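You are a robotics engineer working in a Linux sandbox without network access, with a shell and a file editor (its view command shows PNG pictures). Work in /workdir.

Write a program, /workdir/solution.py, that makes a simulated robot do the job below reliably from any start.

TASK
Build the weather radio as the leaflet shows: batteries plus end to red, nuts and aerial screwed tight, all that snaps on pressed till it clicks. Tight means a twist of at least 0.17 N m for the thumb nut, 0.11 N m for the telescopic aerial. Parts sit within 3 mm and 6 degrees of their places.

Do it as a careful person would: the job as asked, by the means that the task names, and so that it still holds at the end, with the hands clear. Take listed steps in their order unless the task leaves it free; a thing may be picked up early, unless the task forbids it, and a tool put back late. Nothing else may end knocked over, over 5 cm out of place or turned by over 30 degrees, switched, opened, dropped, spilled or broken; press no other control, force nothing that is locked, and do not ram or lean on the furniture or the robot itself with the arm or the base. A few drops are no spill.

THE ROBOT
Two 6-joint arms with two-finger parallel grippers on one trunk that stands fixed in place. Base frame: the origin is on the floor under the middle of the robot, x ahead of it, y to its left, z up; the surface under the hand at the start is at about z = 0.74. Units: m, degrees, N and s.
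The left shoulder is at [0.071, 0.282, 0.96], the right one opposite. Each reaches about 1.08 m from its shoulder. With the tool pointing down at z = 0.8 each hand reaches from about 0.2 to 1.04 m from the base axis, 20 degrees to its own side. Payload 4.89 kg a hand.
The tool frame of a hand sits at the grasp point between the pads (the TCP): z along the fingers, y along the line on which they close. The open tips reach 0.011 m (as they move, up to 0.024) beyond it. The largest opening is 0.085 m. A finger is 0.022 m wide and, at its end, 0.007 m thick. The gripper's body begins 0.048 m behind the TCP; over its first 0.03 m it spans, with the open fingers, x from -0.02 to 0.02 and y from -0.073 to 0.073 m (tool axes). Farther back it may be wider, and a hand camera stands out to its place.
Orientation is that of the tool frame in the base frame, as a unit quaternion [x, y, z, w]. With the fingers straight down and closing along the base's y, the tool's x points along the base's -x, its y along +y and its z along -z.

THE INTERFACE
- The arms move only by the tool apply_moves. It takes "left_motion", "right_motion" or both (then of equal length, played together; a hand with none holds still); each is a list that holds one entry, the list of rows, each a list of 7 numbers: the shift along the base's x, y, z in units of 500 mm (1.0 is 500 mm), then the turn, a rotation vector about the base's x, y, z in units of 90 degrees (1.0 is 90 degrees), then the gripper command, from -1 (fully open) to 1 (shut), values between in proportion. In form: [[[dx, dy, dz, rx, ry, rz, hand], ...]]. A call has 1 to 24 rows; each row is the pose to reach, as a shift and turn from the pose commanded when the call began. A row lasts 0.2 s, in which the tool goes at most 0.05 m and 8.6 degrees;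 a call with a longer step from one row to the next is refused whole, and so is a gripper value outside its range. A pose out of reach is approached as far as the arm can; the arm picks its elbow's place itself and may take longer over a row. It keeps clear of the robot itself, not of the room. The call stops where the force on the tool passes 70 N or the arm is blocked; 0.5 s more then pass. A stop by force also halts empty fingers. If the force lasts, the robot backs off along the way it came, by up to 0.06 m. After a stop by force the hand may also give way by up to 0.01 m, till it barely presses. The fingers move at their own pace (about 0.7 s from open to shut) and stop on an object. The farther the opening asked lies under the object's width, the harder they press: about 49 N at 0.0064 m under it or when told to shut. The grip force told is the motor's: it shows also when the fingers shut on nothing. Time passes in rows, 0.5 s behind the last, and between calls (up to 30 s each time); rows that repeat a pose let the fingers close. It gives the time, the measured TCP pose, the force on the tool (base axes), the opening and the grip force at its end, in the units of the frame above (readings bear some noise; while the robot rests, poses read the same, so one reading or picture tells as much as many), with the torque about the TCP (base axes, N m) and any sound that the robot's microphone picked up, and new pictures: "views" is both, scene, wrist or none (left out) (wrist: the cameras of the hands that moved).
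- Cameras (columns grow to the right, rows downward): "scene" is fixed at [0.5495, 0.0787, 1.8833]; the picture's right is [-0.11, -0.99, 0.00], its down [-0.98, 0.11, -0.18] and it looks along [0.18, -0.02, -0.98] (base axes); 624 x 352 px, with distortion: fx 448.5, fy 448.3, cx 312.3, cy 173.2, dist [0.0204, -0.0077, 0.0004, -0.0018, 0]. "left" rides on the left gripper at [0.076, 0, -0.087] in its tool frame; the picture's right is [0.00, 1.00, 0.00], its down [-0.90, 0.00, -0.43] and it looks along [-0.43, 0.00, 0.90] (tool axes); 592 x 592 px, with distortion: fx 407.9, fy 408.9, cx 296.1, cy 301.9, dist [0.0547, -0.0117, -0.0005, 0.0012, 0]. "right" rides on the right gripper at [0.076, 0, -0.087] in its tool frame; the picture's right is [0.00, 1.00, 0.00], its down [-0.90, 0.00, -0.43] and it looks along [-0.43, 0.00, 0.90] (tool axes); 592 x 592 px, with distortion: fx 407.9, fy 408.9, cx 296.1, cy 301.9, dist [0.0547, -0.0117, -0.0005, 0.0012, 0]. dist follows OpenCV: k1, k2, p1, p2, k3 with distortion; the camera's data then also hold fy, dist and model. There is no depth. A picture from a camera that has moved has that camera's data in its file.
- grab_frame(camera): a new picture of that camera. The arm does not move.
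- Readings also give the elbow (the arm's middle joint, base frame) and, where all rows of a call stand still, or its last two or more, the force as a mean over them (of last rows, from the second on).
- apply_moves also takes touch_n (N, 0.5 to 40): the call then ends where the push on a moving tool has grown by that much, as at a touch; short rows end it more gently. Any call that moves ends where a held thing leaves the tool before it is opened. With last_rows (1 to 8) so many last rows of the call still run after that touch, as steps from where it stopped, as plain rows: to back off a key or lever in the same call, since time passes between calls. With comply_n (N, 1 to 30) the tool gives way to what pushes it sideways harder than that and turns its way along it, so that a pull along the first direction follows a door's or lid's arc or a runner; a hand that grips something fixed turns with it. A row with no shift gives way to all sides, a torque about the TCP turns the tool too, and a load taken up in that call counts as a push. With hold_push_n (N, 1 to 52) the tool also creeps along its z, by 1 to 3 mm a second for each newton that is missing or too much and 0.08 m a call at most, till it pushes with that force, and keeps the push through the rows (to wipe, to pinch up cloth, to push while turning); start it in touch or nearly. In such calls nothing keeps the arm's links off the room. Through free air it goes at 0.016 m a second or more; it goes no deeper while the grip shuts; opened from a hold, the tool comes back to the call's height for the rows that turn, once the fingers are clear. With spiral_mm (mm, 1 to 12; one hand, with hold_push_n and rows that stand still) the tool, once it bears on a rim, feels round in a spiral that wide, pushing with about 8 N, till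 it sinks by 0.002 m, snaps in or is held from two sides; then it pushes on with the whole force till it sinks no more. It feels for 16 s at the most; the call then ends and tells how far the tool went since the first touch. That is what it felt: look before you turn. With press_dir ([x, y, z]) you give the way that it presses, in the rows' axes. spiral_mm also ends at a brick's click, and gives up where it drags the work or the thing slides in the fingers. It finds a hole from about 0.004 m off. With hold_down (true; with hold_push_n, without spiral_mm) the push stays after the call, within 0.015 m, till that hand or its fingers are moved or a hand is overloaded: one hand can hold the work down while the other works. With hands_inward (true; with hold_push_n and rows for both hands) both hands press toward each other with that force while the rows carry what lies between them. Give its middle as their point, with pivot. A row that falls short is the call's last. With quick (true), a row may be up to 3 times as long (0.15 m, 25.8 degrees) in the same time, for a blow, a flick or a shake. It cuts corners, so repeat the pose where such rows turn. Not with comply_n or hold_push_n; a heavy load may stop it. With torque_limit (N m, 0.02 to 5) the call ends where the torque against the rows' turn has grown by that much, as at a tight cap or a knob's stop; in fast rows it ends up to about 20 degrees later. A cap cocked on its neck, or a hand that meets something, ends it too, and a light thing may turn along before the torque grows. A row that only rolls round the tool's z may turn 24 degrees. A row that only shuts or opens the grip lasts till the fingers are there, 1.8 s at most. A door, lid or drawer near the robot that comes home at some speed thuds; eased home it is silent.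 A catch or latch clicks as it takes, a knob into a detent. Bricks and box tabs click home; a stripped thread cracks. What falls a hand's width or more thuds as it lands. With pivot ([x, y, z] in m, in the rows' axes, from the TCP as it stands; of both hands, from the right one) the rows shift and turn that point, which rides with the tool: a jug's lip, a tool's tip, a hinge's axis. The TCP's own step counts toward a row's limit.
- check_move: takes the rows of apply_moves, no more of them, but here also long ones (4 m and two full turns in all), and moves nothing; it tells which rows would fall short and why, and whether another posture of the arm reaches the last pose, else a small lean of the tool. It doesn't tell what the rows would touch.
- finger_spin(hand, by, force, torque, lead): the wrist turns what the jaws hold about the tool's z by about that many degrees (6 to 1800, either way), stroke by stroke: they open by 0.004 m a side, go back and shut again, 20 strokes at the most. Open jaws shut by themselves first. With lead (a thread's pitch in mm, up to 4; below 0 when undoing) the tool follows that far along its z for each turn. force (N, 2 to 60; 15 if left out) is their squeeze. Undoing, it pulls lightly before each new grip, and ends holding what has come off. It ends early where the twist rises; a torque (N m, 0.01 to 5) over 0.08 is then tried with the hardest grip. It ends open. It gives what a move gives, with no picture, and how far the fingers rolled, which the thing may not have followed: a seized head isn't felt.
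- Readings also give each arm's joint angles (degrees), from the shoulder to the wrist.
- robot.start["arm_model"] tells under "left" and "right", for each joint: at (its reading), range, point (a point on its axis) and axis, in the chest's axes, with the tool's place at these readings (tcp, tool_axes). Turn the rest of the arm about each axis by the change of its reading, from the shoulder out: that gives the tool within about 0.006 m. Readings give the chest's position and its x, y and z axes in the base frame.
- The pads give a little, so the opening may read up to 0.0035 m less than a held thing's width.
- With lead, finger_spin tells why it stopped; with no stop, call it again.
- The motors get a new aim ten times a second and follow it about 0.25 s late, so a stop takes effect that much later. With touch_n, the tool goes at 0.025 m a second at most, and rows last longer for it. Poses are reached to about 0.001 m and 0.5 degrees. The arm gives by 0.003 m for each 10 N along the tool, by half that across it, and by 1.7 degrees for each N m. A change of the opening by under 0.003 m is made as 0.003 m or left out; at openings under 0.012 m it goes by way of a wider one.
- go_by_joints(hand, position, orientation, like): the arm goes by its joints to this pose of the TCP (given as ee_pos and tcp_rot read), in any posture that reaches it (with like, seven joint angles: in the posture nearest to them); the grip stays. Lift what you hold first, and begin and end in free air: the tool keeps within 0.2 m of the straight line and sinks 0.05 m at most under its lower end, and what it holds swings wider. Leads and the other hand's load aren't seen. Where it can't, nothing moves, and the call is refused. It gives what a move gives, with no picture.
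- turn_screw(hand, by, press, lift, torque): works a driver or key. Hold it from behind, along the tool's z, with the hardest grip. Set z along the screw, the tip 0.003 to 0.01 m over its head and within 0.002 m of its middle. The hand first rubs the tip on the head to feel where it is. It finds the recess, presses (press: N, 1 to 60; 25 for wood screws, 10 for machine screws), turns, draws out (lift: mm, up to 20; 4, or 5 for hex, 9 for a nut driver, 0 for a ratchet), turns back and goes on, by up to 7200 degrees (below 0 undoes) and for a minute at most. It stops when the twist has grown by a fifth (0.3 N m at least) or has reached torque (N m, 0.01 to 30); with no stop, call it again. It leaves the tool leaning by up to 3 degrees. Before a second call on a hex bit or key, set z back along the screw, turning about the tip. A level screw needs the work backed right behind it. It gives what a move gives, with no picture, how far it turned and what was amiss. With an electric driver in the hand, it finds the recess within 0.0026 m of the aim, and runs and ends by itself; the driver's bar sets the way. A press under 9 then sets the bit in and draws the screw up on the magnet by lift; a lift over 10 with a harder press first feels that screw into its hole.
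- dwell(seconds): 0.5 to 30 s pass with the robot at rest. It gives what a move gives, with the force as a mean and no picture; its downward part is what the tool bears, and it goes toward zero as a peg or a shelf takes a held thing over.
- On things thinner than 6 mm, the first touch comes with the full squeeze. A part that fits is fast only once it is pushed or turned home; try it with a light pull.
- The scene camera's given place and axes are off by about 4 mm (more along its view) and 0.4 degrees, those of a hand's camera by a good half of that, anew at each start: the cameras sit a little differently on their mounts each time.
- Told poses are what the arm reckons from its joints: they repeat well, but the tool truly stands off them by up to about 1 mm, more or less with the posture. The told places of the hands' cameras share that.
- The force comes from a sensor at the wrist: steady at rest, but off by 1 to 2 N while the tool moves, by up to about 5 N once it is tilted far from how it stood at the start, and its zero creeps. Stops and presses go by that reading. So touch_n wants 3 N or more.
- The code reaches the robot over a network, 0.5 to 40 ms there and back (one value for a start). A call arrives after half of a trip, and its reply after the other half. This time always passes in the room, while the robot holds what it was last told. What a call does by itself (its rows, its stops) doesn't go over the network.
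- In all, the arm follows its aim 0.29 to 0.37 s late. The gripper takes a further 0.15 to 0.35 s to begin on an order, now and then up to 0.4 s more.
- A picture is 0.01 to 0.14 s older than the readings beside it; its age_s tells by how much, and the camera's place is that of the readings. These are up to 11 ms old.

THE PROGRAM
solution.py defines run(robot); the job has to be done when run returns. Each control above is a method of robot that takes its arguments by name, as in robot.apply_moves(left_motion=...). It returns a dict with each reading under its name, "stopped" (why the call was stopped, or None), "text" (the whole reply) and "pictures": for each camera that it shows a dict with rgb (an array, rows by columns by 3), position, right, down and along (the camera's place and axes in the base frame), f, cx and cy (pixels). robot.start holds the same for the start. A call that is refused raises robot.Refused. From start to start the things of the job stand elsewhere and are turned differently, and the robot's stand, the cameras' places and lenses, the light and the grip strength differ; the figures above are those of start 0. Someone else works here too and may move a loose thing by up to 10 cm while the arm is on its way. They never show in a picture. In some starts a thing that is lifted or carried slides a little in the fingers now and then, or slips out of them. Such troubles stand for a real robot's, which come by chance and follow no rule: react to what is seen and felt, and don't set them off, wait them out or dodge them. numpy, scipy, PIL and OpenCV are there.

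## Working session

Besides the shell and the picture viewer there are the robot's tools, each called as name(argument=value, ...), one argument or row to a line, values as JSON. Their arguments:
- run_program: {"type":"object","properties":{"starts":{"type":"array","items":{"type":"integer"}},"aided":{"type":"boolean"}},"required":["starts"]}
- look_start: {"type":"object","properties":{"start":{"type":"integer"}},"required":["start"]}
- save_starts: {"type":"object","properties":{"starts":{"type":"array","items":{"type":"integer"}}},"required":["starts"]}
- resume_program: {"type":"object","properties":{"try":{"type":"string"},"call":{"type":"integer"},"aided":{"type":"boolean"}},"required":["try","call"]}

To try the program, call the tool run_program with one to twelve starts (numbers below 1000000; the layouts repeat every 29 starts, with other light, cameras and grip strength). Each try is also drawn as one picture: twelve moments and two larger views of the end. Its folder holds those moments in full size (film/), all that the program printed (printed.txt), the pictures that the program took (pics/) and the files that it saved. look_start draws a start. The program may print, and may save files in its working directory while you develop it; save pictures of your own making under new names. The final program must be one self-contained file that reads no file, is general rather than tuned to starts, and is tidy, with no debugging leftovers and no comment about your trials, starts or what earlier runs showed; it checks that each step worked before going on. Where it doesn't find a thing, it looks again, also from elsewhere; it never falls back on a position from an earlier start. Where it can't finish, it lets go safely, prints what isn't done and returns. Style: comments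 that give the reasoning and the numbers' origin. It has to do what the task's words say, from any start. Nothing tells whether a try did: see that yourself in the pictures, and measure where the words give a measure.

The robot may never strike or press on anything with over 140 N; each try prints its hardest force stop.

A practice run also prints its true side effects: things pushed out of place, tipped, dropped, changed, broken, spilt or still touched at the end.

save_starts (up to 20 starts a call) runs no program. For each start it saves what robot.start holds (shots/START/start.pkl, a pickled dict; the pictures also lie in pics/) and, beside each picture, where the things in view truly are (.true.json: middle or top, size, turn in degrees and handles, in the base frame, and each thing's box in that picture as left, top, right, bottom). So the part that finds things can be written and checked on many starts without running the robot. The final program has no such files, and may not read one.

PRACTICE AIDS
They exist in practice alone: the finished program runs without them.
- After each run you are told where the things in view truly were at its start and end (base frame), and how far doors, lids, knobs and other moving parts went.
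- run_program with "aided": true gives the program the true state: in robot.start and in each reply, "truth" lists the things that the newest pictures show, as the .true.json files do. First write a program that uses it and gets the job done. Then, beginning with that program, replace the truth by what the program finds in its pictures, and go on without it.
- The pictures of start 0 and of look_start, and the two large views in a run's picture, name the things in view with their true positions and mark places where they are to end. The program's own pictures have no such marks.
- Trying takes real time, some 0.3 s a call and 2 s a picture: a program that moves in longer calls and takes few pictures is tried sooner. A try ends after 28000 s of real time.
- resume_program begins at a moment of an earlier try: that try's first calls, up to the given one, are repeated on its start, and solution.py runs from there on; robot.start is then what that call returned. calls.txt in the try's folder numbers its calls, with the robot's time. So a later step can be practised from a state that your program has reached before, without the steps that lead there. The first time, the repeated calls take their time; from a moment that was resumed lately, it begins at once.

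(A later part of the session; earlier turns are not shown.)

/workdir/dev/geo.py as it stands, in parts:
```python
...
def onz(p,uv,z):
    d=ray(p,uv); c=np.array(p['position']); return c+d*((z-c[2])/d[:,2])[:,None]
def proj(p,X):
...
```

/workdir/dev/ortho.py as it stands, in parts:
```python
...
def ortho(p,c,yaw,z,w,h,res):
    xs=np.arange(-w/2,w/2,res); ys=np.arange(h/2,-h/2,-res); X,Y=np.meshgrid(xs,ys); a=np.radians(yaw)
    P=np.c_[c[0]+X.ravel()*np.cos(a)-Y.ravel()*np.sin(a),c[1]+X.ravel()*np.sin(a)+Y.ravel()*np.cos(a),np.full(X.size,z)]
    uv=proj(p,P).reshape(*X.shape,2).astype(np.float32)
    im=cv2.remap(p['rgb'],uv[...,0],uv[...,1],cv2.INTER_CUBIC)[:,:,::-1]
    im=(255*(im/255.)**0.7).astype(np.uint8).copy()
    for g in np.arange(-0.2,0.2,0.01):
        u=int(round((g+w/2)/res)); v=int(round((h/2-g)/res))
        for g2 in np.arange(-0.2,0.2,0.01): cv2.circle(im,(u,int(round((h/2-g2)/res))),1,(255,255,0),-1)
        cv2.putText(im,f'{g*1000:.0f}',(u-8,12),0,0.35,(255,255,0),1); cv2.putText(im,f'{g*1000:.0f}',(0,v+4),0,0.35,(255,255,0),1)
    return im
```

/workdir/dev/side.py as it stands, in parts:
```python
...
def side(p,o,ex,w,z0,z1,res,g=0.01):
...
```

View /workdir/dev/m.png

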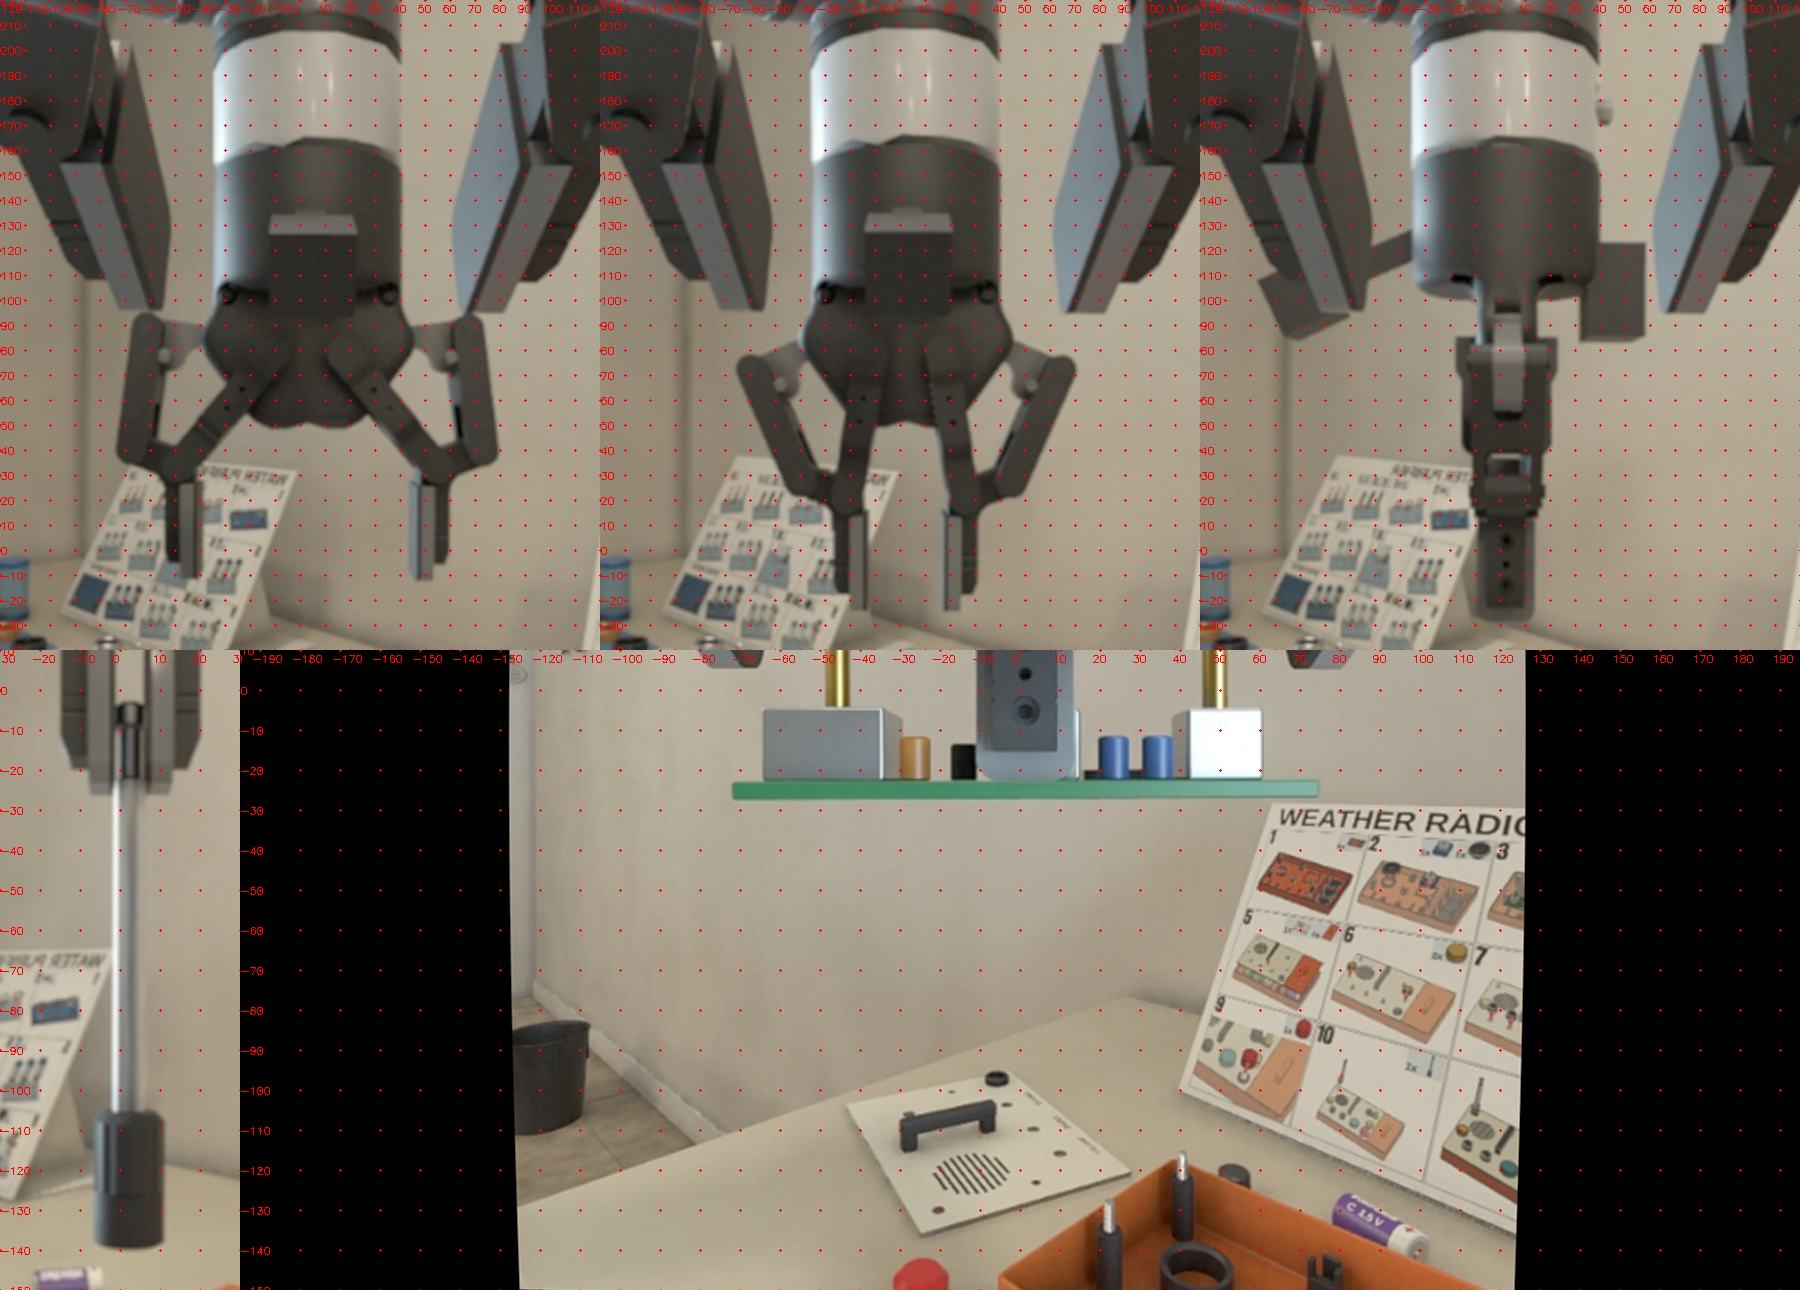

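```bash
mkdir -p /workdir/src; cd /workdir/src; cat > a_head.py <<'E'
"""Builds the weather radio of the leaflet with two arms and their hand cameras."""
import itertools

import cv2
import numpy as np
from scipy.spatial.transform import Rotation

MM = 0.001
TABLE = 0.74                                  # height of the work top, from the robot's description
X, Y, Z = np.eye(3)


# ---------------------------------------------------------------------------------------------
# Poses: 4 x 4 matrices, metres
# ---------------------------------------------------------------------------------------------

def pose(at=(0, 0, 0), turn=None):
    T = np.eye(4)
    T[:3, 3] = at
    if turn is not None:
        T[:3, :3] = turn
    return T


def spin(axis, degrees):
    """A turn about an axis through the origin."""
    return pose(turn=Rotation.from_rotvec(np.radians(degrees) * np.asarray(axis, float)).as_matrix())


def inverse(T):
    return pose(-T[:3, :3].T @ T[:3, 3], T[:3, :3].T)


def carry(T, points):
    return np.asarray(points) @ T[:3, :3].T + T[:3, 3]


def unit(v):
    return v / np.maximum(np.linalg.norm(v, axis=-1, keepdims=True), 1e-12)


def twisted(T, twist, about):
    """T shifted by twist[:3] and turned by the rotation vector twist[3:] about a point."""
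    return pose(about + twist[:3], Rotation.from_rotvec(twist[3:]).as_matrix()) @ pose(-about) @ T


def turn_between(A, B):
    """The rotation vector, in base axes and degrees, that takes pose A to pose B."""
    return Rotation.from_matrix(B[:3, :3] @ A[:3, :3].T).as_rotvec(degrees=True)


def angle(a, b):
    return np.degrees(np.arccos(np.clip(unit(a) @ unit(b), -1, 1)))


def raised(T, height):
    return pose(height * Z) @ T

E
cat > b_shape.py <<'E'

# ---------------------------------------------------------------------------------------------
# Shapes: unions of boxes and upright cylinders, given in mm
# ---------------------------------------------------------------------------------------------

# Colours as the cameras show them, per channel relative to the work top beside them.
COLOURS = {
    'top': (1.0, 1.0, 1.0), 'orange': (1.0, 0.45, 0.25), 'black': (0.25, 0.28, 0.32),
    'red': (0.95, 0.2, 0.2), 'steel': (0.85, 0.88, 0.95), 'white': (1.2, 1.25, 1.4),
    'cream': (1.15, 1.17, 1.18), 'hole': (0.5, 0.5, 0.5), 'green': (0.2, 0.55, 0.35),
    'blue': (0.3, 0.55, 1.0), 'teal': (0.35, 0.8, 1.0), 'brass': (0.8, 0.62, 0.15),
    'yellow': (1.15, 0.95, 0.2), 'copper': (0.95, 0.5, 0.15), 'purple': (0.45, 0.3, 0.85),
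    'wood': (1.1, 0.9, 0.65), 'grey': (0.95, 1.0, 1.15), 'grille': (0.8, 0.8, 0.8),
}
TINT = {name: i for i, name in enumerate(COLOURS)}
PALETTE = np.array(list(COLOURS.values()))


def box(x, y, z0, z1, length, width, colour):
    return x, y, (z0 + z1) / 2, length / 2, width / 2, (z1 - z0) / 2, -1, TINT[colour]


def disc(x, y, z0, z1, radius, colour, bore=0):
    return x, y, (z0 + z1) / 2, radius, radius, (z1 - z0) / 2, bore, TINT[colour]


class Shape:
    def __init__(self, *solids, spacing=1.5):
        table = np.array(solids, float)
        self.centre, self.half = table[:, :3] * MM, table[:, 3:6] * MM
        self.round, self.bore = table[:, 6] >= 0, np.maximum(table[:, 6], 0) * MM
        self.tint = table[:, 7].astype(int)
        self.low, self.high = (self.centre - self.half).min(0), (self.centre + self.half).max(0)
        self.middle, self.radius = (self.low + self.high) / 2, np.linalg.norm(self.high - self.low) / 2
        self.spacing = spacing * MM
        self._sample_edges()

    def _steps(self, half):
        n = int(2 * half / self.spacing)
        return (np.arange(n) + 0.5) / max(n, 1) * 2 - 1

    def _sample_edges(self):
        """Edge samples as rows (solid, offset in half sizes, direction), and those on cylinder flanks."""
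        rims, flanks = [], []
        for i, half in enumerate(self.half):
            if self.round[i]:
                for size in {1.0, self.bore[i] / half[0]} - {0.0}:
                    a = np.pi * self._steps(np.pi * half[0] * size)
                    rims += [(i, size * c, size * s, end, -s, c, 0)
                             for c, s in zip(np.cos(a), np.sin(a)) for end in (-1, 1)]
                flanks += [(i, side, t) for side in (-1, 1) for t in self._steps(half[2])]
            else:
                for k, a, b in itertools.product(range(3), (-1, 1), (-1, 1)):
                    rims += [(i, *np.roll((t, a, b), k), *np.eye(3)[k]) for t in self._steps(half[k])]
        self.rims, self.flanks = np.array(rims).reshape(-1, 7), np.array(flanks).reshape(-1, 3)

    def edges(self, eye):
        """Points, directions and solids of all that can show as an edge from the eye (own frame)."""
        i, j = self.rims[:, 0].astype(int), self.flanks[:, 0].astype(int)
        towards = (eye - self.centre[j]) * (1, 1, 0)
        near = np.minimum(self.half[j, :1] / np.maximum(np.linalg.norm(towards, axis=1, keepdims=True), 1e-9), 1)
        towards = unit(towards)
        grazing = near * towards + np.sqrt(1 - near ** 2) * np.cross(Z, towards) * self.flanks[:, 1:2]
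        grazing[:, 2] = self.flanks[:, 2]
        solid = np.r_[i, j]
        return (self.centre[solid] + self.half[solid] * np.r_[self.rims[:, 1:4], grazing],
                np.r_[self.rims[:, 4:], np.tile(Z, (len(j), 1))], solid)

    def cast(self, eye, rays):
        """For unit rays from the eye (own frame): distance to the first solid (inf if none), and which."""
        depth, first = np.full(len(rays), np.inf), np.zeros(len(rays), int)
        to_middle = self.middle - eye
        close = np.flatnonzero(to_middle @ to_middle - (rays @ to_middle) ** 2 < self.radius ** 2)
        if not len(close):
            return depth, first
        d = rays[close].astype(np.float32)
        d[d == 0] = 1e-9
        o, half = (eye - self.centre).astype(np.float32), self.half.astype(np.float32)
        enter, leave = np.float32(0), np.float32(np.inf)
        for k in range(3):
            mid, span = -o[:, k] / d[:, k:k + 1], half[:, k] / np.abs(d[:, k:k + 1])
            enter, leave = np.maximum(enter, mid - span), np.minimum(leave, mid + span)
        c = self.round
        flat = (d[:, :2] ** 2).sum(1, keepdims=True)
        mid = -(d[:, :2] @ o[c, :2].T) / flat
        miss = (d[:, :1] * o[c, 1] - d[:, 1:2] * o[c, 0]) ** 2 / flat
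        outer, inner = (np.sqrt(np.maximum(r ** 2 - miss, 0) / flat) for r in (half[c, 0], self.bore[c]))
        t = np.maximum(enter[:, c], mid - outer)
        enter[:, c] = np.where(np.abs(t - mid) < inner, mid + inner, t)
        leave[:, c] = np.minimum(leave[:, c], mid + outer)
        enter[enter >= leave] = np.inf
        depth[close], first[close] = enter.min(1), enter.argmin(1)
        return depth, first

    def distance(self, points):
        """Distance of points (own frame) from the shape; negative inside."""
        q = np.abs(points[:, None] - self.centre)
        across = np.hypot(q[:, self.round, 0], q[:, self.round, 1])
        q -= self.half
        ring = self.bore[self.round] > 0
        q[:, self.round, 0] = np.maximum(across - self.half[self.round, 0],
                                         np.where(ring, self.bore[self.round] - across, -1))
        q[:, self.round, 1] = -1
        return (np.linalg.norm(np.maximum(q, 0), axis=2) + np.minimum(q.max(2), 0)).min(1)

E
cat > ../dev/shapes0.py <<'E'
def chassis_solids():
    s = [box(0,0,0,4,279,159,'orange'), box(0,-78.5,0,44,280,3,'orange'), box(0,78.5,0,44,280,3,'orange'),
         box(-138.5,0,0,44,3,160,'orange'), box(138.5,0,0,44,3,160,'orange'), box(64,0,4,44,4,154,'orange'),
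         disc(-90,25,4,18,19.5,'black',16)]
    for x,y in [(-122,-11),(45,-11),(-122,62)]:
        s += [disc(x,y,4,44,6,'black'), disc(x,y,44,57,3,'steel')]
    s += [disc(45,-56,4,42,8,'black',5)]
    for x in (-73,-28): s += [disc(x,-44,4,14,6.5,'black'), disc(x,-44,14,25,2,'steel')]
    s += [box(-104.5,-44,4,14,8,36,'black'), box(3.5,-44,4,14,8,36,'black')]
    s += [box(19.5,14.5,4,9,48,3,'black'),box(19.5,59.5,4,9,48,3,'black'),box(-3,37,4,9,3,48,'black'),box(42,37,4,9,3,48,'black')]
    for y in (10,62): s += [box(-38,y,4,22,18,5,'black'),box(-45.5,y,22,30,3,5,'black'),box(-30.5,y,22,30,3,5,'black')]
    s += [box(-38,0.5,4,30,12,2.5,'black'),box(-38,71.5,4,30,12,2.5,'black')]
    for y in (-43,0,43):
        s += [box(102,y,4,12,38,32,'black'), box(130,y,4,34,4,18,'red'), box(74,y,4,34,4,18,'black'),
              box(113,y,12,12.1,10,2.5,'white'),box(113,y,12,12.1,2.5,10,'white'),box(91,y+3,12,12.1,9,4.5,'white')]
        s += [box(102+a*16,y+b*15,12,22,6,2.5,'black') for a in (-1,1) for b in (-1,1)]
    return s
E
cat > c_view.py <<'E'

# ---------------------------------------------------------------------------------------------
# Pictures, and fitting shapes to their edges
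# ---------------------------------------------------------------------------------------------

# Edges are sought in brightness and two colour differences. Brightness counts less, as shadows change it.
CONTRAST = np.array([[0.2, 0.2, 0.2], [1.0, -1.0, 0.0], [0.4, 0.4, -0.8]])


class View:
    """An undistorted picture with its camera's pose; its colours are relative to the work top's."""

    def __init__(self, picture):
        self.K = np.array([[picture['f'], 0, picture['cx']], [0, picture['fy'], picture['cy']], [0, 0, 1]])
        self.rgb = cv2.undistort(picture['rgb'].astype(np.float32), self.K, np.asarray(picture['dist'], float))
        axes = Rotation.from_matrix(np.c_[picture['right'], picture['down'], picture['along']])
        self.told = self.T = pose(picture['position'], axes.as_matrix())
        self.hidden = np.zeros(self.rgb.shape[:2], bool)

    def balance(self, top_colour):
        self.colour = cv2.GaussianBlur(self.rgb, (0, 0), 0.7) / np.float32(top_colour)

    @property
    def eye(self):
        return self.T[:3, 3]

    def project(self, points):
        p = (np.asarray(points) - self.eye) @ self.T[:3, :3] @ self.K.T
        return p[..., :2] / np.maximum(p[..., 2:], 1e-3)

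    def rays(self, pixels):
        return unit(np.c_[pixels, np.ones(len(pixels))] @ np.linalg.inv(self.K).T @ self.T[:3, :3].T)

    def on_level(self, pixels, z):
        rays = self.rays(np.reshape(pixels, (-1, 2)))
        return self.eye + rays * (z - self.eye[2]) / np.minimum(rays[:, 2:], -1e-3)

    def shows(self, pixels):
        rows, columns = self.hidden.shape
        u, v = np.moveaxis(np.round(np.clip(pixels, -1, 9999)).astype(int), -1, 0)
        inside = (u > 3) & (v > 3) & (u < columns - 4) & (v < rows - 4)
        return inside & ~self.hidden[v * inside, u * inside]

    def sample(self, pixels):
        grid = np.float32(pixels).reshape(len(pixels), -1, 2)
        return cv2.remap(self.colour, grid, None, cv2.INTER_LINEAR,
                         borderMode=cv2.BORDER_REPLICATE).reshape(*pixels.shape[:-1], 3)


def cast(bodies, eye, rays):
    """What rays meet first among bodies, (shape, pose) each: distance, body (-1: none) and colour."""
    depth, body = np.full(len(rays), np.inf), np.full(len(rays), -1)
    tint = np.full(len(rays), TINT['top'])
    for i, (shape, T) in enumerate(bodies):
        d, solid = shape.cast(carry(inverse(T), eye), rays @ T[:3, :3])
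        nearer = d < depth
        depth[nearer], body[nearer], tint[nearer] = d[nearer], i, shape.tint[solid[nearer]]
    return depth, body, tint


class Outline:
    """The edges of a shape that a view should show: those with another colour on either side."""

    def __init__(self, view, shape, T, others=(), most=500):
        self.view = view
        points, along, solid = shape.edges(carry(inverse(T), view.eye))
        bodies = [(shape, T), *others]
        index = np.flatnonzero(view.shows(view.project(carry(T, points))))
        index = index[::len(index) // (8 * most) + 1]
        offset = carry(T, points[index]) - view.eye
        index = index[cast(bodies, view.eye, unit(offset))[0] > np.linalg.norm(offset, axis=1) - 0.4 * MM]
        pixel = view.project(carry(T, points[index]))
        normal = unit(view.project(carry(T, points[index] + 1e-4 * along[index])) - pixel)[:, ::-1] * (1, -1)
        ahead, behind = (cast(bodies, view.eye, view.rays(pixel + side * normal))[2] for side in (1.2, -1.2))
        own = shape.tint[solid[index]]
        keep = np.flatnonzero((ahead != behind) & ((ahead == own) | (behind == own)))
        keep = keep[np.linspace(0, len(keep) - 1, min(len(keep), most)).astype(int)]
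        self.index, self.points, self.normal = index[keep], points[index[keep]], normal[keep]
        self.step = (PALETTE[ahead[keep]] - PALETTE[behind[keep]]) @ CONTRAST.T

    def match(self, T, reach):
        """Seeks each edge up to reach pixels aside: offsets in pixels and weights (0: not found)."""
        if not len(self.points):
            return np.zeros(0), np.zeros(0)
        s = np.arange(-reach - 2.0, reach + 3)
        line = self.view.project(carry(T, self.points))[:, None] + s[:, None] * self.normal[:, None]
        colour = self.view.sample(line) @ CONTRAST.T
        change = colour[:, 2:] - colour[:, :-2]
        rise = (change * unit(self.step)[:, None]).sum(2)
        # A change of another hue than expected is some other edge, and a nearer edge is the likelier one.
        likeness = np.maximum(rise, 0) / (np.linalg.norm(change, axis=2) + 1e-6)
        peak = (rise[:, 1:-1] >= rise[:, :-2]) & (rise[:, 1:-1] >= rise[:, 2:])
        merit = (rise * likeness ** 2)[:, 1:-1] * peak * (1 - 0.5 * (s[2:-2] / reach) ** 2)
        n, k = np.arange(len(line)), merit.argmax(1)
        a, b, c = rise[n, k], rise[n, k + 1], rise[n, k + 2]
        offset = s[k + 2] + np.clip(0.5 * (a - c) / np.minimum(a - 2 * b + c, -1e-6), -0.5, 0.5)
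        # A blurred edge makes about a third of its step within the 2 pixels compared.
        strength = merit[n, k] / (0.25 * np.linalg.norm(self.step, axis=1))
        weight = np.clip(strength, 0, 1) * np.clip(merit[n, k] / 0.05, 0, 1)
        return offset, weight * (strength > 0.25) * self.view.shows(line[:, [0, -1]]).all(1)

    def slopes(self, T, about):
        """How far each edge moves along its normal, in pixels, per twist of the shape about a point."""
        view, points = self.view, carry(T, self.points)
        depth = (points - view.eye) @ view.T[:3, 2]
        n = self.normal * np.diag(view.K)[:2]
        across = -(self.normal * (view.project(points) - view.K[:2, 2])).sum(1)
        g = np.c_[n, across] / depth[:, None] @ view.T[:3, :3].T
        return np.c_[g, np.cross(points - about, g)]


def robust(offset, weight, reach):
    """Cauchy weights whose scale shrinks with the search."""
    return weight / (1 + (offset / max(0.7, reach / 3)) ** 2)


def fit(views, shape, T, leeway, others=(), reaches=(12, 8, 5, 3, 3), most=500):
    """Moves a shape till its edges lie on those of the views. leeway: how far it is expected to be off,
    as a shift (m) and a turn (rad) in base axes. Returns the pose and the share of edges found."""
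    stiffness = 1 / np.square(leeway)
    moved, share = np.zeros(6), 0.0
    for reach in reaches:
        outlines = [Outline(view, shape, T, others, most) for view in views]
        if sum(len(o.points) for o in outlines) < 12:
            return T, 0.0
        for _ in range(2):
            about = carry(T, shape.middle)
            offset, weight = map(np.concatenate, zip(*(o.match(T, reach) for o in outlines)))
            J = np.vstack([o.slopes(T, about) for o in outlines])
            w = robust(offset, weight, reach) / 10          # neighbouring samples err alike, some ten in a row
            twist = np.linalg.solve(J.T @ (J * w[:, None]) + np.diag(stiffness), J.T @ (w * offset) - stiffness * moved)
            T, moved = twisted(T, twist, about), moved + twist
            share = np.mean((weight > 0) * np.exp(-0.5 * ((offset - J @ twist) / 1.5) ** 2))
    return T, share

E
cat > ../dev/lib.py <<'E'
import glob,pickle,os
for _f in sorted(glob.glob('/workdir/src/[a-z]_*.py')): exec(compile(open(_f).read(),_f,'exec'))
def load(f): return pickle.load(open(f,'rb'))
def topcol(v):
    im=v.rgb[::4,::4].reshape(-1,3); r,g,b=im.T+1
    m=(r/g>0.9)&(r/g<1.3)&(b/g>0.65)&(b/g<1.15)&(g>70)
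    return np.median(im[m],0)
def mkview(f,fingers=True):
    p=load(f) if isinstance(f,str) else f; v=View(p); v.balance(topcol(v))
    if fingers: v.hidden[365:,:170]=True; v.hidden[365:,432:]=True
    return v
def draw(v,items,sc=2,crop=None,gamma=0.8):
    im=cv2.resize((255*(np.clip(v.rgb,0,255)/255)**gamma).astype(np.uint8)[:,:,::-1],None,fx=sc,fy=sc,interpolation=cv2.INTER_CUBIC)
    allp=[]
    for it in items:
        shape,T=it[:2]; o=Outline(v,shape,T,it[2] if len(it)>2 else (),3000); px=v.project(carry(T,o.points)); off,w=o.match(T,3); allp.append(px)
        for p,a,b in zip(px,off,w):
            cv2.circle(im,tuple(np.round((p+0.5)*sc-0.5).astype(int)),1,(0,255,0) if b>0 and abs(a)<1.5 else (255,0,255),-1)
    if crop:
        c=np.vstack(allp); c=((c.min(0)+c.max(0))/2*sc).astype(int) if len(c) else np.array([300,300])*sc
        im=cv2.copyMakeBorder(im,crop,crop,crop,crop,0)[c[1]:c[1]+2*crop,c[0]:c[0]+2*crop]
    return im
def sheet(ims,cols,f='/workdir/dev/m.png'):
    ims=list(ims)
    while len(ims)%cols: ims.append(ims[0]*0)
    cv2.imwrite(f,np.vstack([np.hstack(ims[i:i+cols]) for i in range(0,len(ims),cols)]))
def yaw(T): return np.degrees(np.arctan2(T[1,0],T[0,0]))
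E
cat > ../dev/ba.py <<'E'
from lib import *
def bundle(groups,mounts,iters=(10,8,6,4,3,3,3),dims=True,fitmount=True,dimsig=2.0):
    """groups: list of dict(solids,T,views=[(view,cam)],spacing,leeway); dims free per solid"""
    for reach in iters:
        blocks=[];N=12
        for g in groups:
            g.setdefault('init',np.array(g['solids'],float)); g['solids']=np.array(g['solids'],float)
            g['shape']=Shape(*g['solids'],spacing=g.get('spacing',1.5)); g['o']=N; N+=6+7*len(g['solids'])
        H=np.zeros((N,N));b=np.zeros(N);res=[]
        for g in groups:
            sh,T=g['shape'],g['T']
            for v,c in g['views']:
                v.T=v.told@mounts[c]
                o=Outline(v,sh,T,g.get('others',()),2000); off,w=o.match(T,reach)
                if not len(off): continue
                w=robust(off,w,reach)/5; J=np.zeros((len(off),N)); S=o.slopes(T,T[:3,3]); J[:,g['o']:g['o']+6]=S
                Sc=-o.slopes(T,v.eye); J[:,6*c:6*c+6]=np.c_[Sc[:,:3]@v.T[:3,:3],Sc[:,3:]@v.T[:3,:3]]
                sol=sh.edges(carry(inverse(T),v.eye))[2][o.index]; u=(o.points-sh.centre[sol])/sh.half[sol]; gl=S[:,:3]@T[:3,:3]*MM
                for n,(s,uu,gg) in enumerate(zip(sol,u,gl)):
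                    k=g['o']+6+7*s; J[n,k:k+2]=gg[:2]
                    J[n,k+2]=gg[2]*(1-uu[2])/2; J[n,k+5]=gg[2]*(1+uu[2])/2
                    if sh.round[s]:
                        r=np.hypot(*uu[:2]); J[n,k+(3 if r>0.99 else 6)]=gg[:2]@uu[:2]/r
                    else: J[n,k+3:k+5]=gg[:2]*uu[:2]
                H+=J.T@(J*w[:,None]); b+=J.T@(w*off); res.append(np.sqrt((w*off**2).sum()/w.sum()))
        P=np.zeros(N); P[:12]=1/np.square([.003]*3+[.005]*3+[.003]*3+[.005]*3) if fitmount else 1e14
        for g in groups:
            P[g['o']:g['o']+6]=1/np.square(g.get('leeway',[.01,.01,1e-5,1e-5,1e-5,.1]))
            n=len(g['solids']); sg=np.full((n,7),dimsig if dims else 1e-4); sg[:,2]=np.where(g['init'][:,2]-g['init'][:,5]<g.get('floor',0.1),1e-4,sg[:,2])
            for s in g.get('fixed',[]): sg[s]=1e-4
            P[g['o']+6:g['o']+6+7*n]=1/sg.ravel()**2
        x=np.linalg.solve(H+np.diag(P),b)
        for c in (0,1): mounts[c]=mounts[c]@twisted(np.eye(4),x[6*c:6*c+6],np.zeros(3))
        for g in groups:
            g['T']=twisted(g['T'],x[g['o']:g['o']+6],g['T'][:3,3]); d=x[g['o']+6:g['o']+6+7*len(g['solids'])].reshape(-1,7); s=g['solids']
            s[:,:2]+=d[:,:2]; s[:,2]+=(d[:,2]+d[:,5])/2; s[:,5]=np.maximum(s[:,5]+(d[:,5]-d[:,2])/2,0.05); s[:,3]+=d[:,3]; s[:,4]+=np.where(s[:,6]>=0,d[:,3],d[:,4]); s[:,6]+=np.where(s[:,6]>0,d[:,6],0)
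            s[:,3:5]=np.maximum(s[:,3:5],0.3)
    print('rms',np.round(res,2))
    for c in (0,1): print('mount',np.round(mounts[c][:3,3]*1000,2),np.round(turn_between(np.eye(4),mounts[c]),2))
    for g in groups: print(g.get('name'),np.round(g['T'][:3,3],4),round(yaw(g['T']),2))
def show(g):
    names=list(COLOURS)
    for s in g['solids']:
        if s[6]<0: print(f" box({s[0]:.1f},{s[1]:.1f}, {s[2]-s[5]:.1f},{s[2]+s[5]:.1f}, {2*s[3]:.1f},{2*s[4]:.1f},{names[int(s[7])]})",end='')
        else: print(f" disc({s[0]:.1f},{s[1]:.1f}, {s[2]-s[5]:.1f},{s[2]+s[5]:.1f}, {s[3]:.1f},{names[int(s[7])]},{s[6]:.1f})",end='')
    print()
E
cd ../dev; cat > t2.py <<'E'
from ba import *
exec(open('shapes0.py').read())
fs=sorted(glob.glob('../runs/006_start0/ch*.pkl'))
V=[(mkview(f),int('chC' in f)) for f in fs]
g=dict(name='ch',solids=chassis_solids(),T=pose([.815,.045,.74])@spin(Z,-90),views=V,spacing=2,floor=4.1,fixed=[0])
M=[np.eye(4),np.eye(4)]
bundle([g],M,(14,10,8,6),dims=False)
bundle([g],M,(8,6,4,3,3,3),dimsig=1.0); show(g)
pickle.dump(M,open('M0.pkl','wb'))
sheet([draw(V[i][0],[(g['shape'],g['T'])],1.6) for i in (1,2,9,11)],2)
E
time python3 t2.py
```

```text
rms [1.63 1.75 1.58 2.08 2.02 2.01 1.82 2.17 1.81 1.71 1.39 1.62]
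mount [-1.7   0.96 -3.66] [0.34 0.22 0.5 ]
mount [1.83 1.75 0.28] [ 0.97 -0.39  0.27]
ch [0.8153 0.0447 0.74  ] -90.03
rms [0.53 0.45 0.48 0.42 0.65 0.65 0.47 0.47 0.58 0.37 0.35 0.45]
mount [-0.93 -0.92 -1.36] [ 0.15 -0.06  0.48]
mount [ 1.4  -2.37  2.6 ] [ 0.1  -0.2   0.25]
ch [0.8151 0.0442 0.74  ] -90.16
 box(-0.0,0.0, 0.0,4.0, 279.0,159.0,orange) box(-0.6,-78.8, 0.0,38.9, 279.1,2.5,orange) box(-0.4,79.7, -0.0,39.1, 279.0,2.5,orange) box(-139.5,0.7, -0.0,39.2, 3.1,155.9,orange) box(138.6,0.6, 0.0,39.2, 3.2,156.2,orange) box(63.3,-0.1, 4.0,39.7, 4.8,154.1,orange) disc(-91.0,25.6, 4.0,18.4, 20.0,black,16.0) disc(-123.1,-10.5, 4.0,39.8, 6.8,black,0.0) disc(-123.0,-10.6, 40.5,54.3, 3.1,steel,0.0) disc(44.6,-12.6, 4.0,39.8, 6.9,black,0.0) disc(44.7,-12.6, 40.3,54.3, 3.1,steel,0.0) disc(-123.1,62.7, 4.0,39.9, 6.9,black,0.0) disc(-123.0,62.7, 40.4,54.7, 3.1,steel,0.0) disc(44.7,-57.9, 4.0,40.0, 9.0,black,5.0) disc(-75.1,-45.7, 4.0,15.5, 7.9,black,0.0) disc(-74.5,-45.4, 13.0,24.7, 1.8,steel,0.0) disc(-28.8,-45.8, 4.0,15.5, 7.9,black,0.0) disc(-28.7,-45.8, 12.2,24.6, 1.4,steel,0.0) box(-107.0,-45.7, 4.0,15.7, 5.5,35.8,black) box(9.5,-45.8, 4.0,15.6, 5.7,35.8,black) box(19.6,14.0, 4.0,9.6, 48.2,3.9,black) box(19.1,59.7, 4.0,10.0, 48.7,3.6,black) box(-3.2,37.0, 4.0,10.0, 3.9,49.0,black) box(42.2,36.7, 4.0,10.4, 3.4,49.0,black) box(-35.0,8.6, 4.0,19.2, 16.6,5.9,black) box(-42.1,8.6, 22.1,28.3, 2.4,5.5,black) box(-27.9,8.5, 21.9,28.6, 2.4,5.7,black) box(-34.9,60.9, 4.0,22.0, 16.8,5.6,black) box(-42.2,61.1, 21.9,27.9, 2.5,5.4,black) box(-29.0,60.6, 21.7,29.1, 4.5,5.4,black) box(-35.1,-1.0, 4.0,27.2, 9.6,2.6,black) box(-35.2,70.6, 4.0,27.3, 9.9,2.4,black) box(101.5,-42.8, 4.0,11.7, 39.9,31.4,black) box(129.6,-42.8, 4.0,32.8, 3.5,17.5,red) box(73.1,-42.8, 4.0,32.6, 4.4,17.4,black) box(113.7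,-42.1, 11.9,12.0, 10.2,2.4,white) box(113.9,-42.6, 11.7,11.8, 2.1,9.4,white) box(89.4,-39.2, 11.9,12.0, 9.3,4.5,white) box(84.4,-57.8, 11.9,23.5, 5.5,2.0,black) box(84.6,-28.3, 12.0,23.1, 5.8,2.8,black) box(118.7,-57.5, 11.3,23.7, 5.8,2.3,black) box(118.7,-28.0, 11.6,23.6, 4.7,3.0,black) box(101.4,0.7, 4.0,11.2, 40.3,32.1,black) box(129.8,0.4, 4.0,32.7, 4.2,17.4,red) box(73.0,0.5, 4.0,32.1, 4.3,17.5,black) box(113.7,1.2, 12.0,12.1, 10.3,2.5,white) box(113.8,1.2, 11.8,11.9, 2.4,10.5,white) box(89.5,4.1, 11.8,11.9, 9.3,4.5,white) box(84.0,-14.7, 12.0,22.7, 5.4,2.4,black) box(84.2,15.0, 12.0,22.4, 5.3,3.2,black) box(118.7,-14.2, 12.0,23.8, 4.7,2.7,black) box(118.8,15.6, 11.4,23.7, 5.1,2.4,black) box(101.4,44.1, 4.0,11.3, 40.3,31.7,black) box(130.0,43.7, 4.0,32.6, 4.4,17.4,red) box(72.8,43.9, 4.0,32.2, 4.4,17.6,black) box(113.9,44.6, 11.8,11.9, 10.3,2.4,white) box(113.8,44.3, 11.8,11.9, 2.5,10.0,white) box(89.6,47.4, 11.9,12.0, 9.2,4.5,white) box(84.7,28.9, 11.9,22.3, 6.7,2.2,black) box(84.4,58.7, 12.0,23.8, 5.6,2.7,black) box(118.5,29.2, 11.7,22.7, 5.2,3.2,black) box(118.5,58.7, 11.4,23.9, 5.2,2.4,black)
real	0m4.264s
user	0m7.473s
sys	0m0.229s
```

View /workdir/dev/m.png

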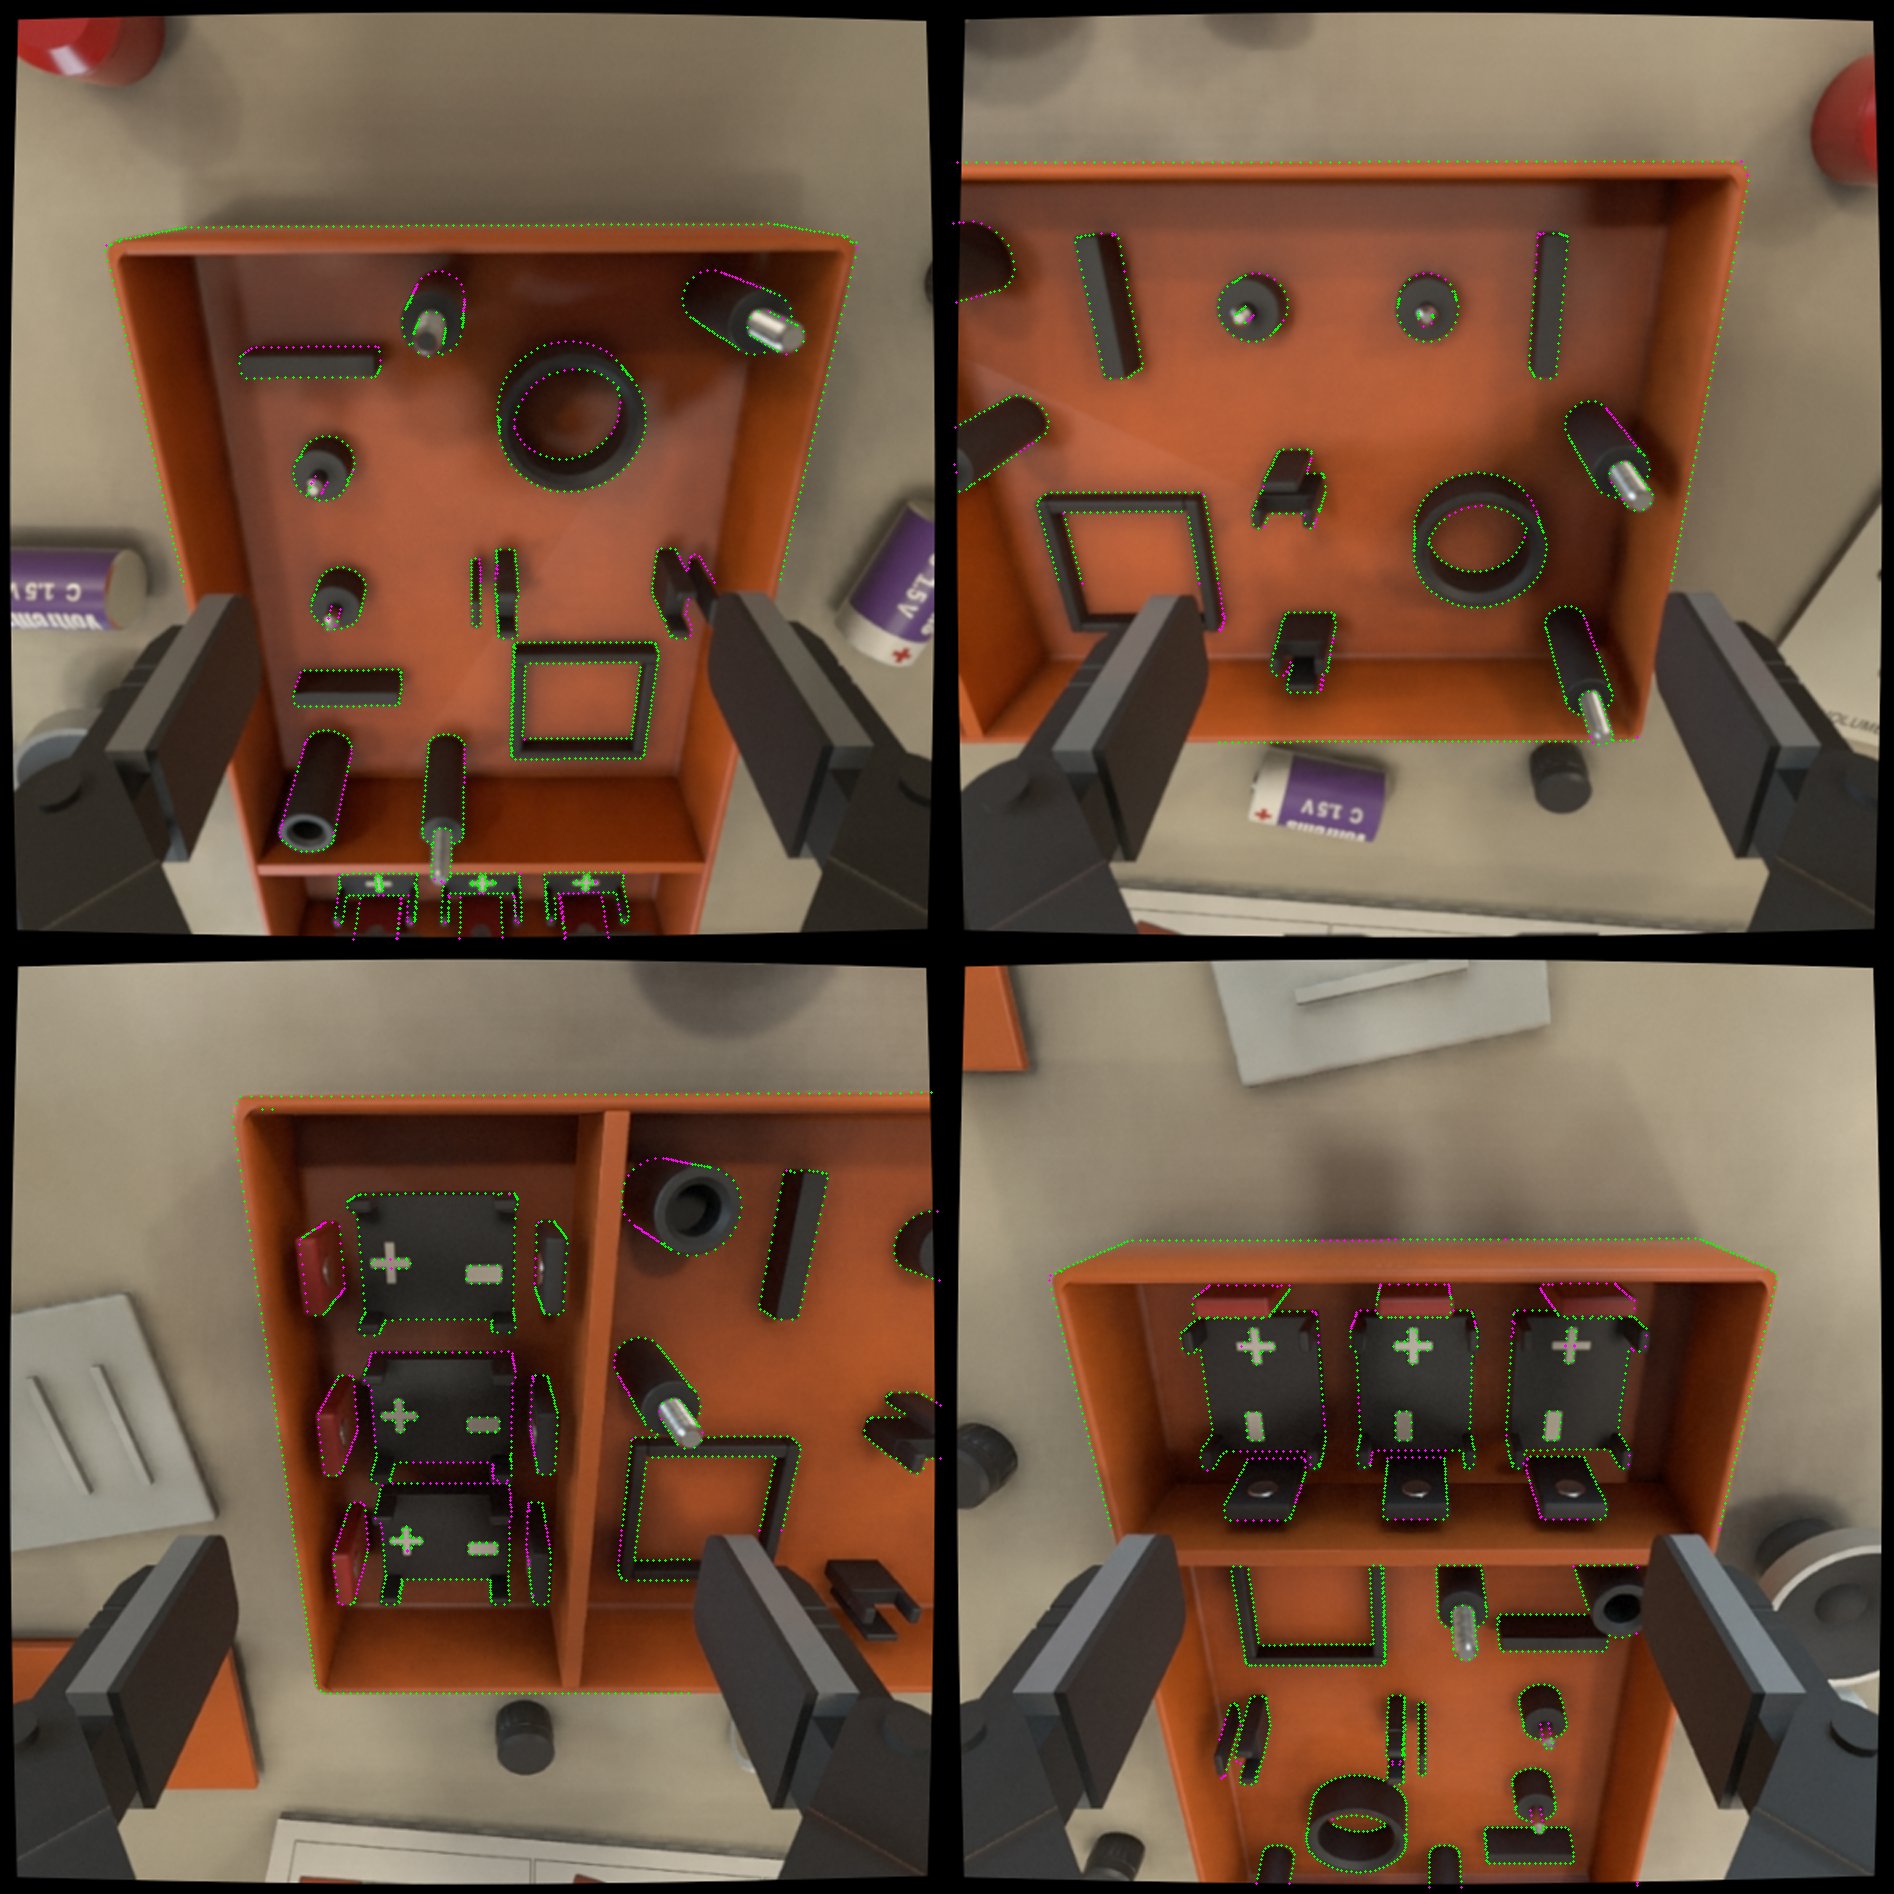

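```bash
cd /workdir/dev; python3 - <<'E'
import re
s=open('../src/c_view.py').read()
s=s.replace("""        self.rgb = cv2.undistort(picture['rgb'].astype(np.float32), self.K, np.asarray(picture['dist'], float))
""","""        rows, columns = picture['rgb'].shape[:2]
        u, v = cv2.initUndistortRectifyMap(self.K, np.asarray(picture['dist'], float), None, self.K,
                                           (columns, rows), cv2.CV_32F)
        self.rgb = cv2.remap(np.float32(picture['rgb']), u, v, cv2.INTER_LINEAR, borderMode=cv2.BORDER_REPLICATE)
        self.hidden = (u < 0) | (v < 0) | (u > columns - 1) | (v > rows - 1)
""").replace("        self.hidden = np.zeros(self.rgb.shape[:2], bool)\n","")
open('../src/c_view.py','w').write(s)
E
cat > t3.py <<'E'
from lib import *
M=load('M0.pkl')
def V(n,c,run='006'): 
    v=mkview(f'../runs/{run}_start0/{n}.pkl'); v.T=v.told@M[c]; return v
def ortho(v,T,z,w,h,res):
    xs=np.arange(-w/2,w/2,res); ys=np.arange(h/2,-h/2,-res); Xg,Yg=np.meshgrid(xs,ys)
    uv=v.project(carry(T,np.dstack([Xg,Yg,Xg*0+z]))).astype(np.float32)
    im=cv2.remap(v.rgb,uv,None,cv2.INTER_CUBIC)[:,:,::-1]; im=(255*(np.clip(im,0,255)/255.)**0.7).astype(np.uint8).copy()
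    for g in np.arange(-0.2,0.2,0.01):
        u=int(round((g+w/2)/res)); vv=int(round((h/2-g)/res))
        for g2 in np.arange(-0.2,0.2,0.01): cv2.circle(im,(u,int(round((h/2-g2)/res))),1,(0,0,255),-1)
        cv2.putText(im,f'{g*1000:.0f}',(u-8,12),0,0.35,(0,0,255),1); cv2.putText(im,f'{g*1000:.0f}',(0,vv+4),0,0.35,(0,0,255),1)
    return im
if __name__=='__main__':
    Tp=pose([.875,.357,.74])@spin(Z,72); Tb=pose([.684,.426,.74])@spin(Z,171); Tl=pose([.945,-.215,.74])
    a=[ortho(V('panel_-45',0),Tp,z,.22,.18,.00025) for z in (.004,.028)]
    b=[ortho(V('board_-120',0),Tb,z,.14,.06,.00025*.14/.11/2*1.5) for z in (.004,.019,.041)]
    Tc=pose([.64,.177,.74])
    c=[ortho(V(n,0),Tc,z,.07,.07,.0002) for n,z in (('crank_-120',.008),('crank_-45',.008),('crank_45',.008),('crank_120',.008))]+[ortho(V('lid_90',1),Tl@spin(Z,90),.024,.07,.07,.0002)]
    W=1760; rows=[np.hstack(x) for x in (a,b,c)]
    cv2.imwrite('m.png',np.vstack([cv2.copyMakeBorder(r,0,0,0,max(0,W-r.shape[1]),0)[:,:W] for r in rows]))
E
python3 t3.py
```

```text
(no output)
```

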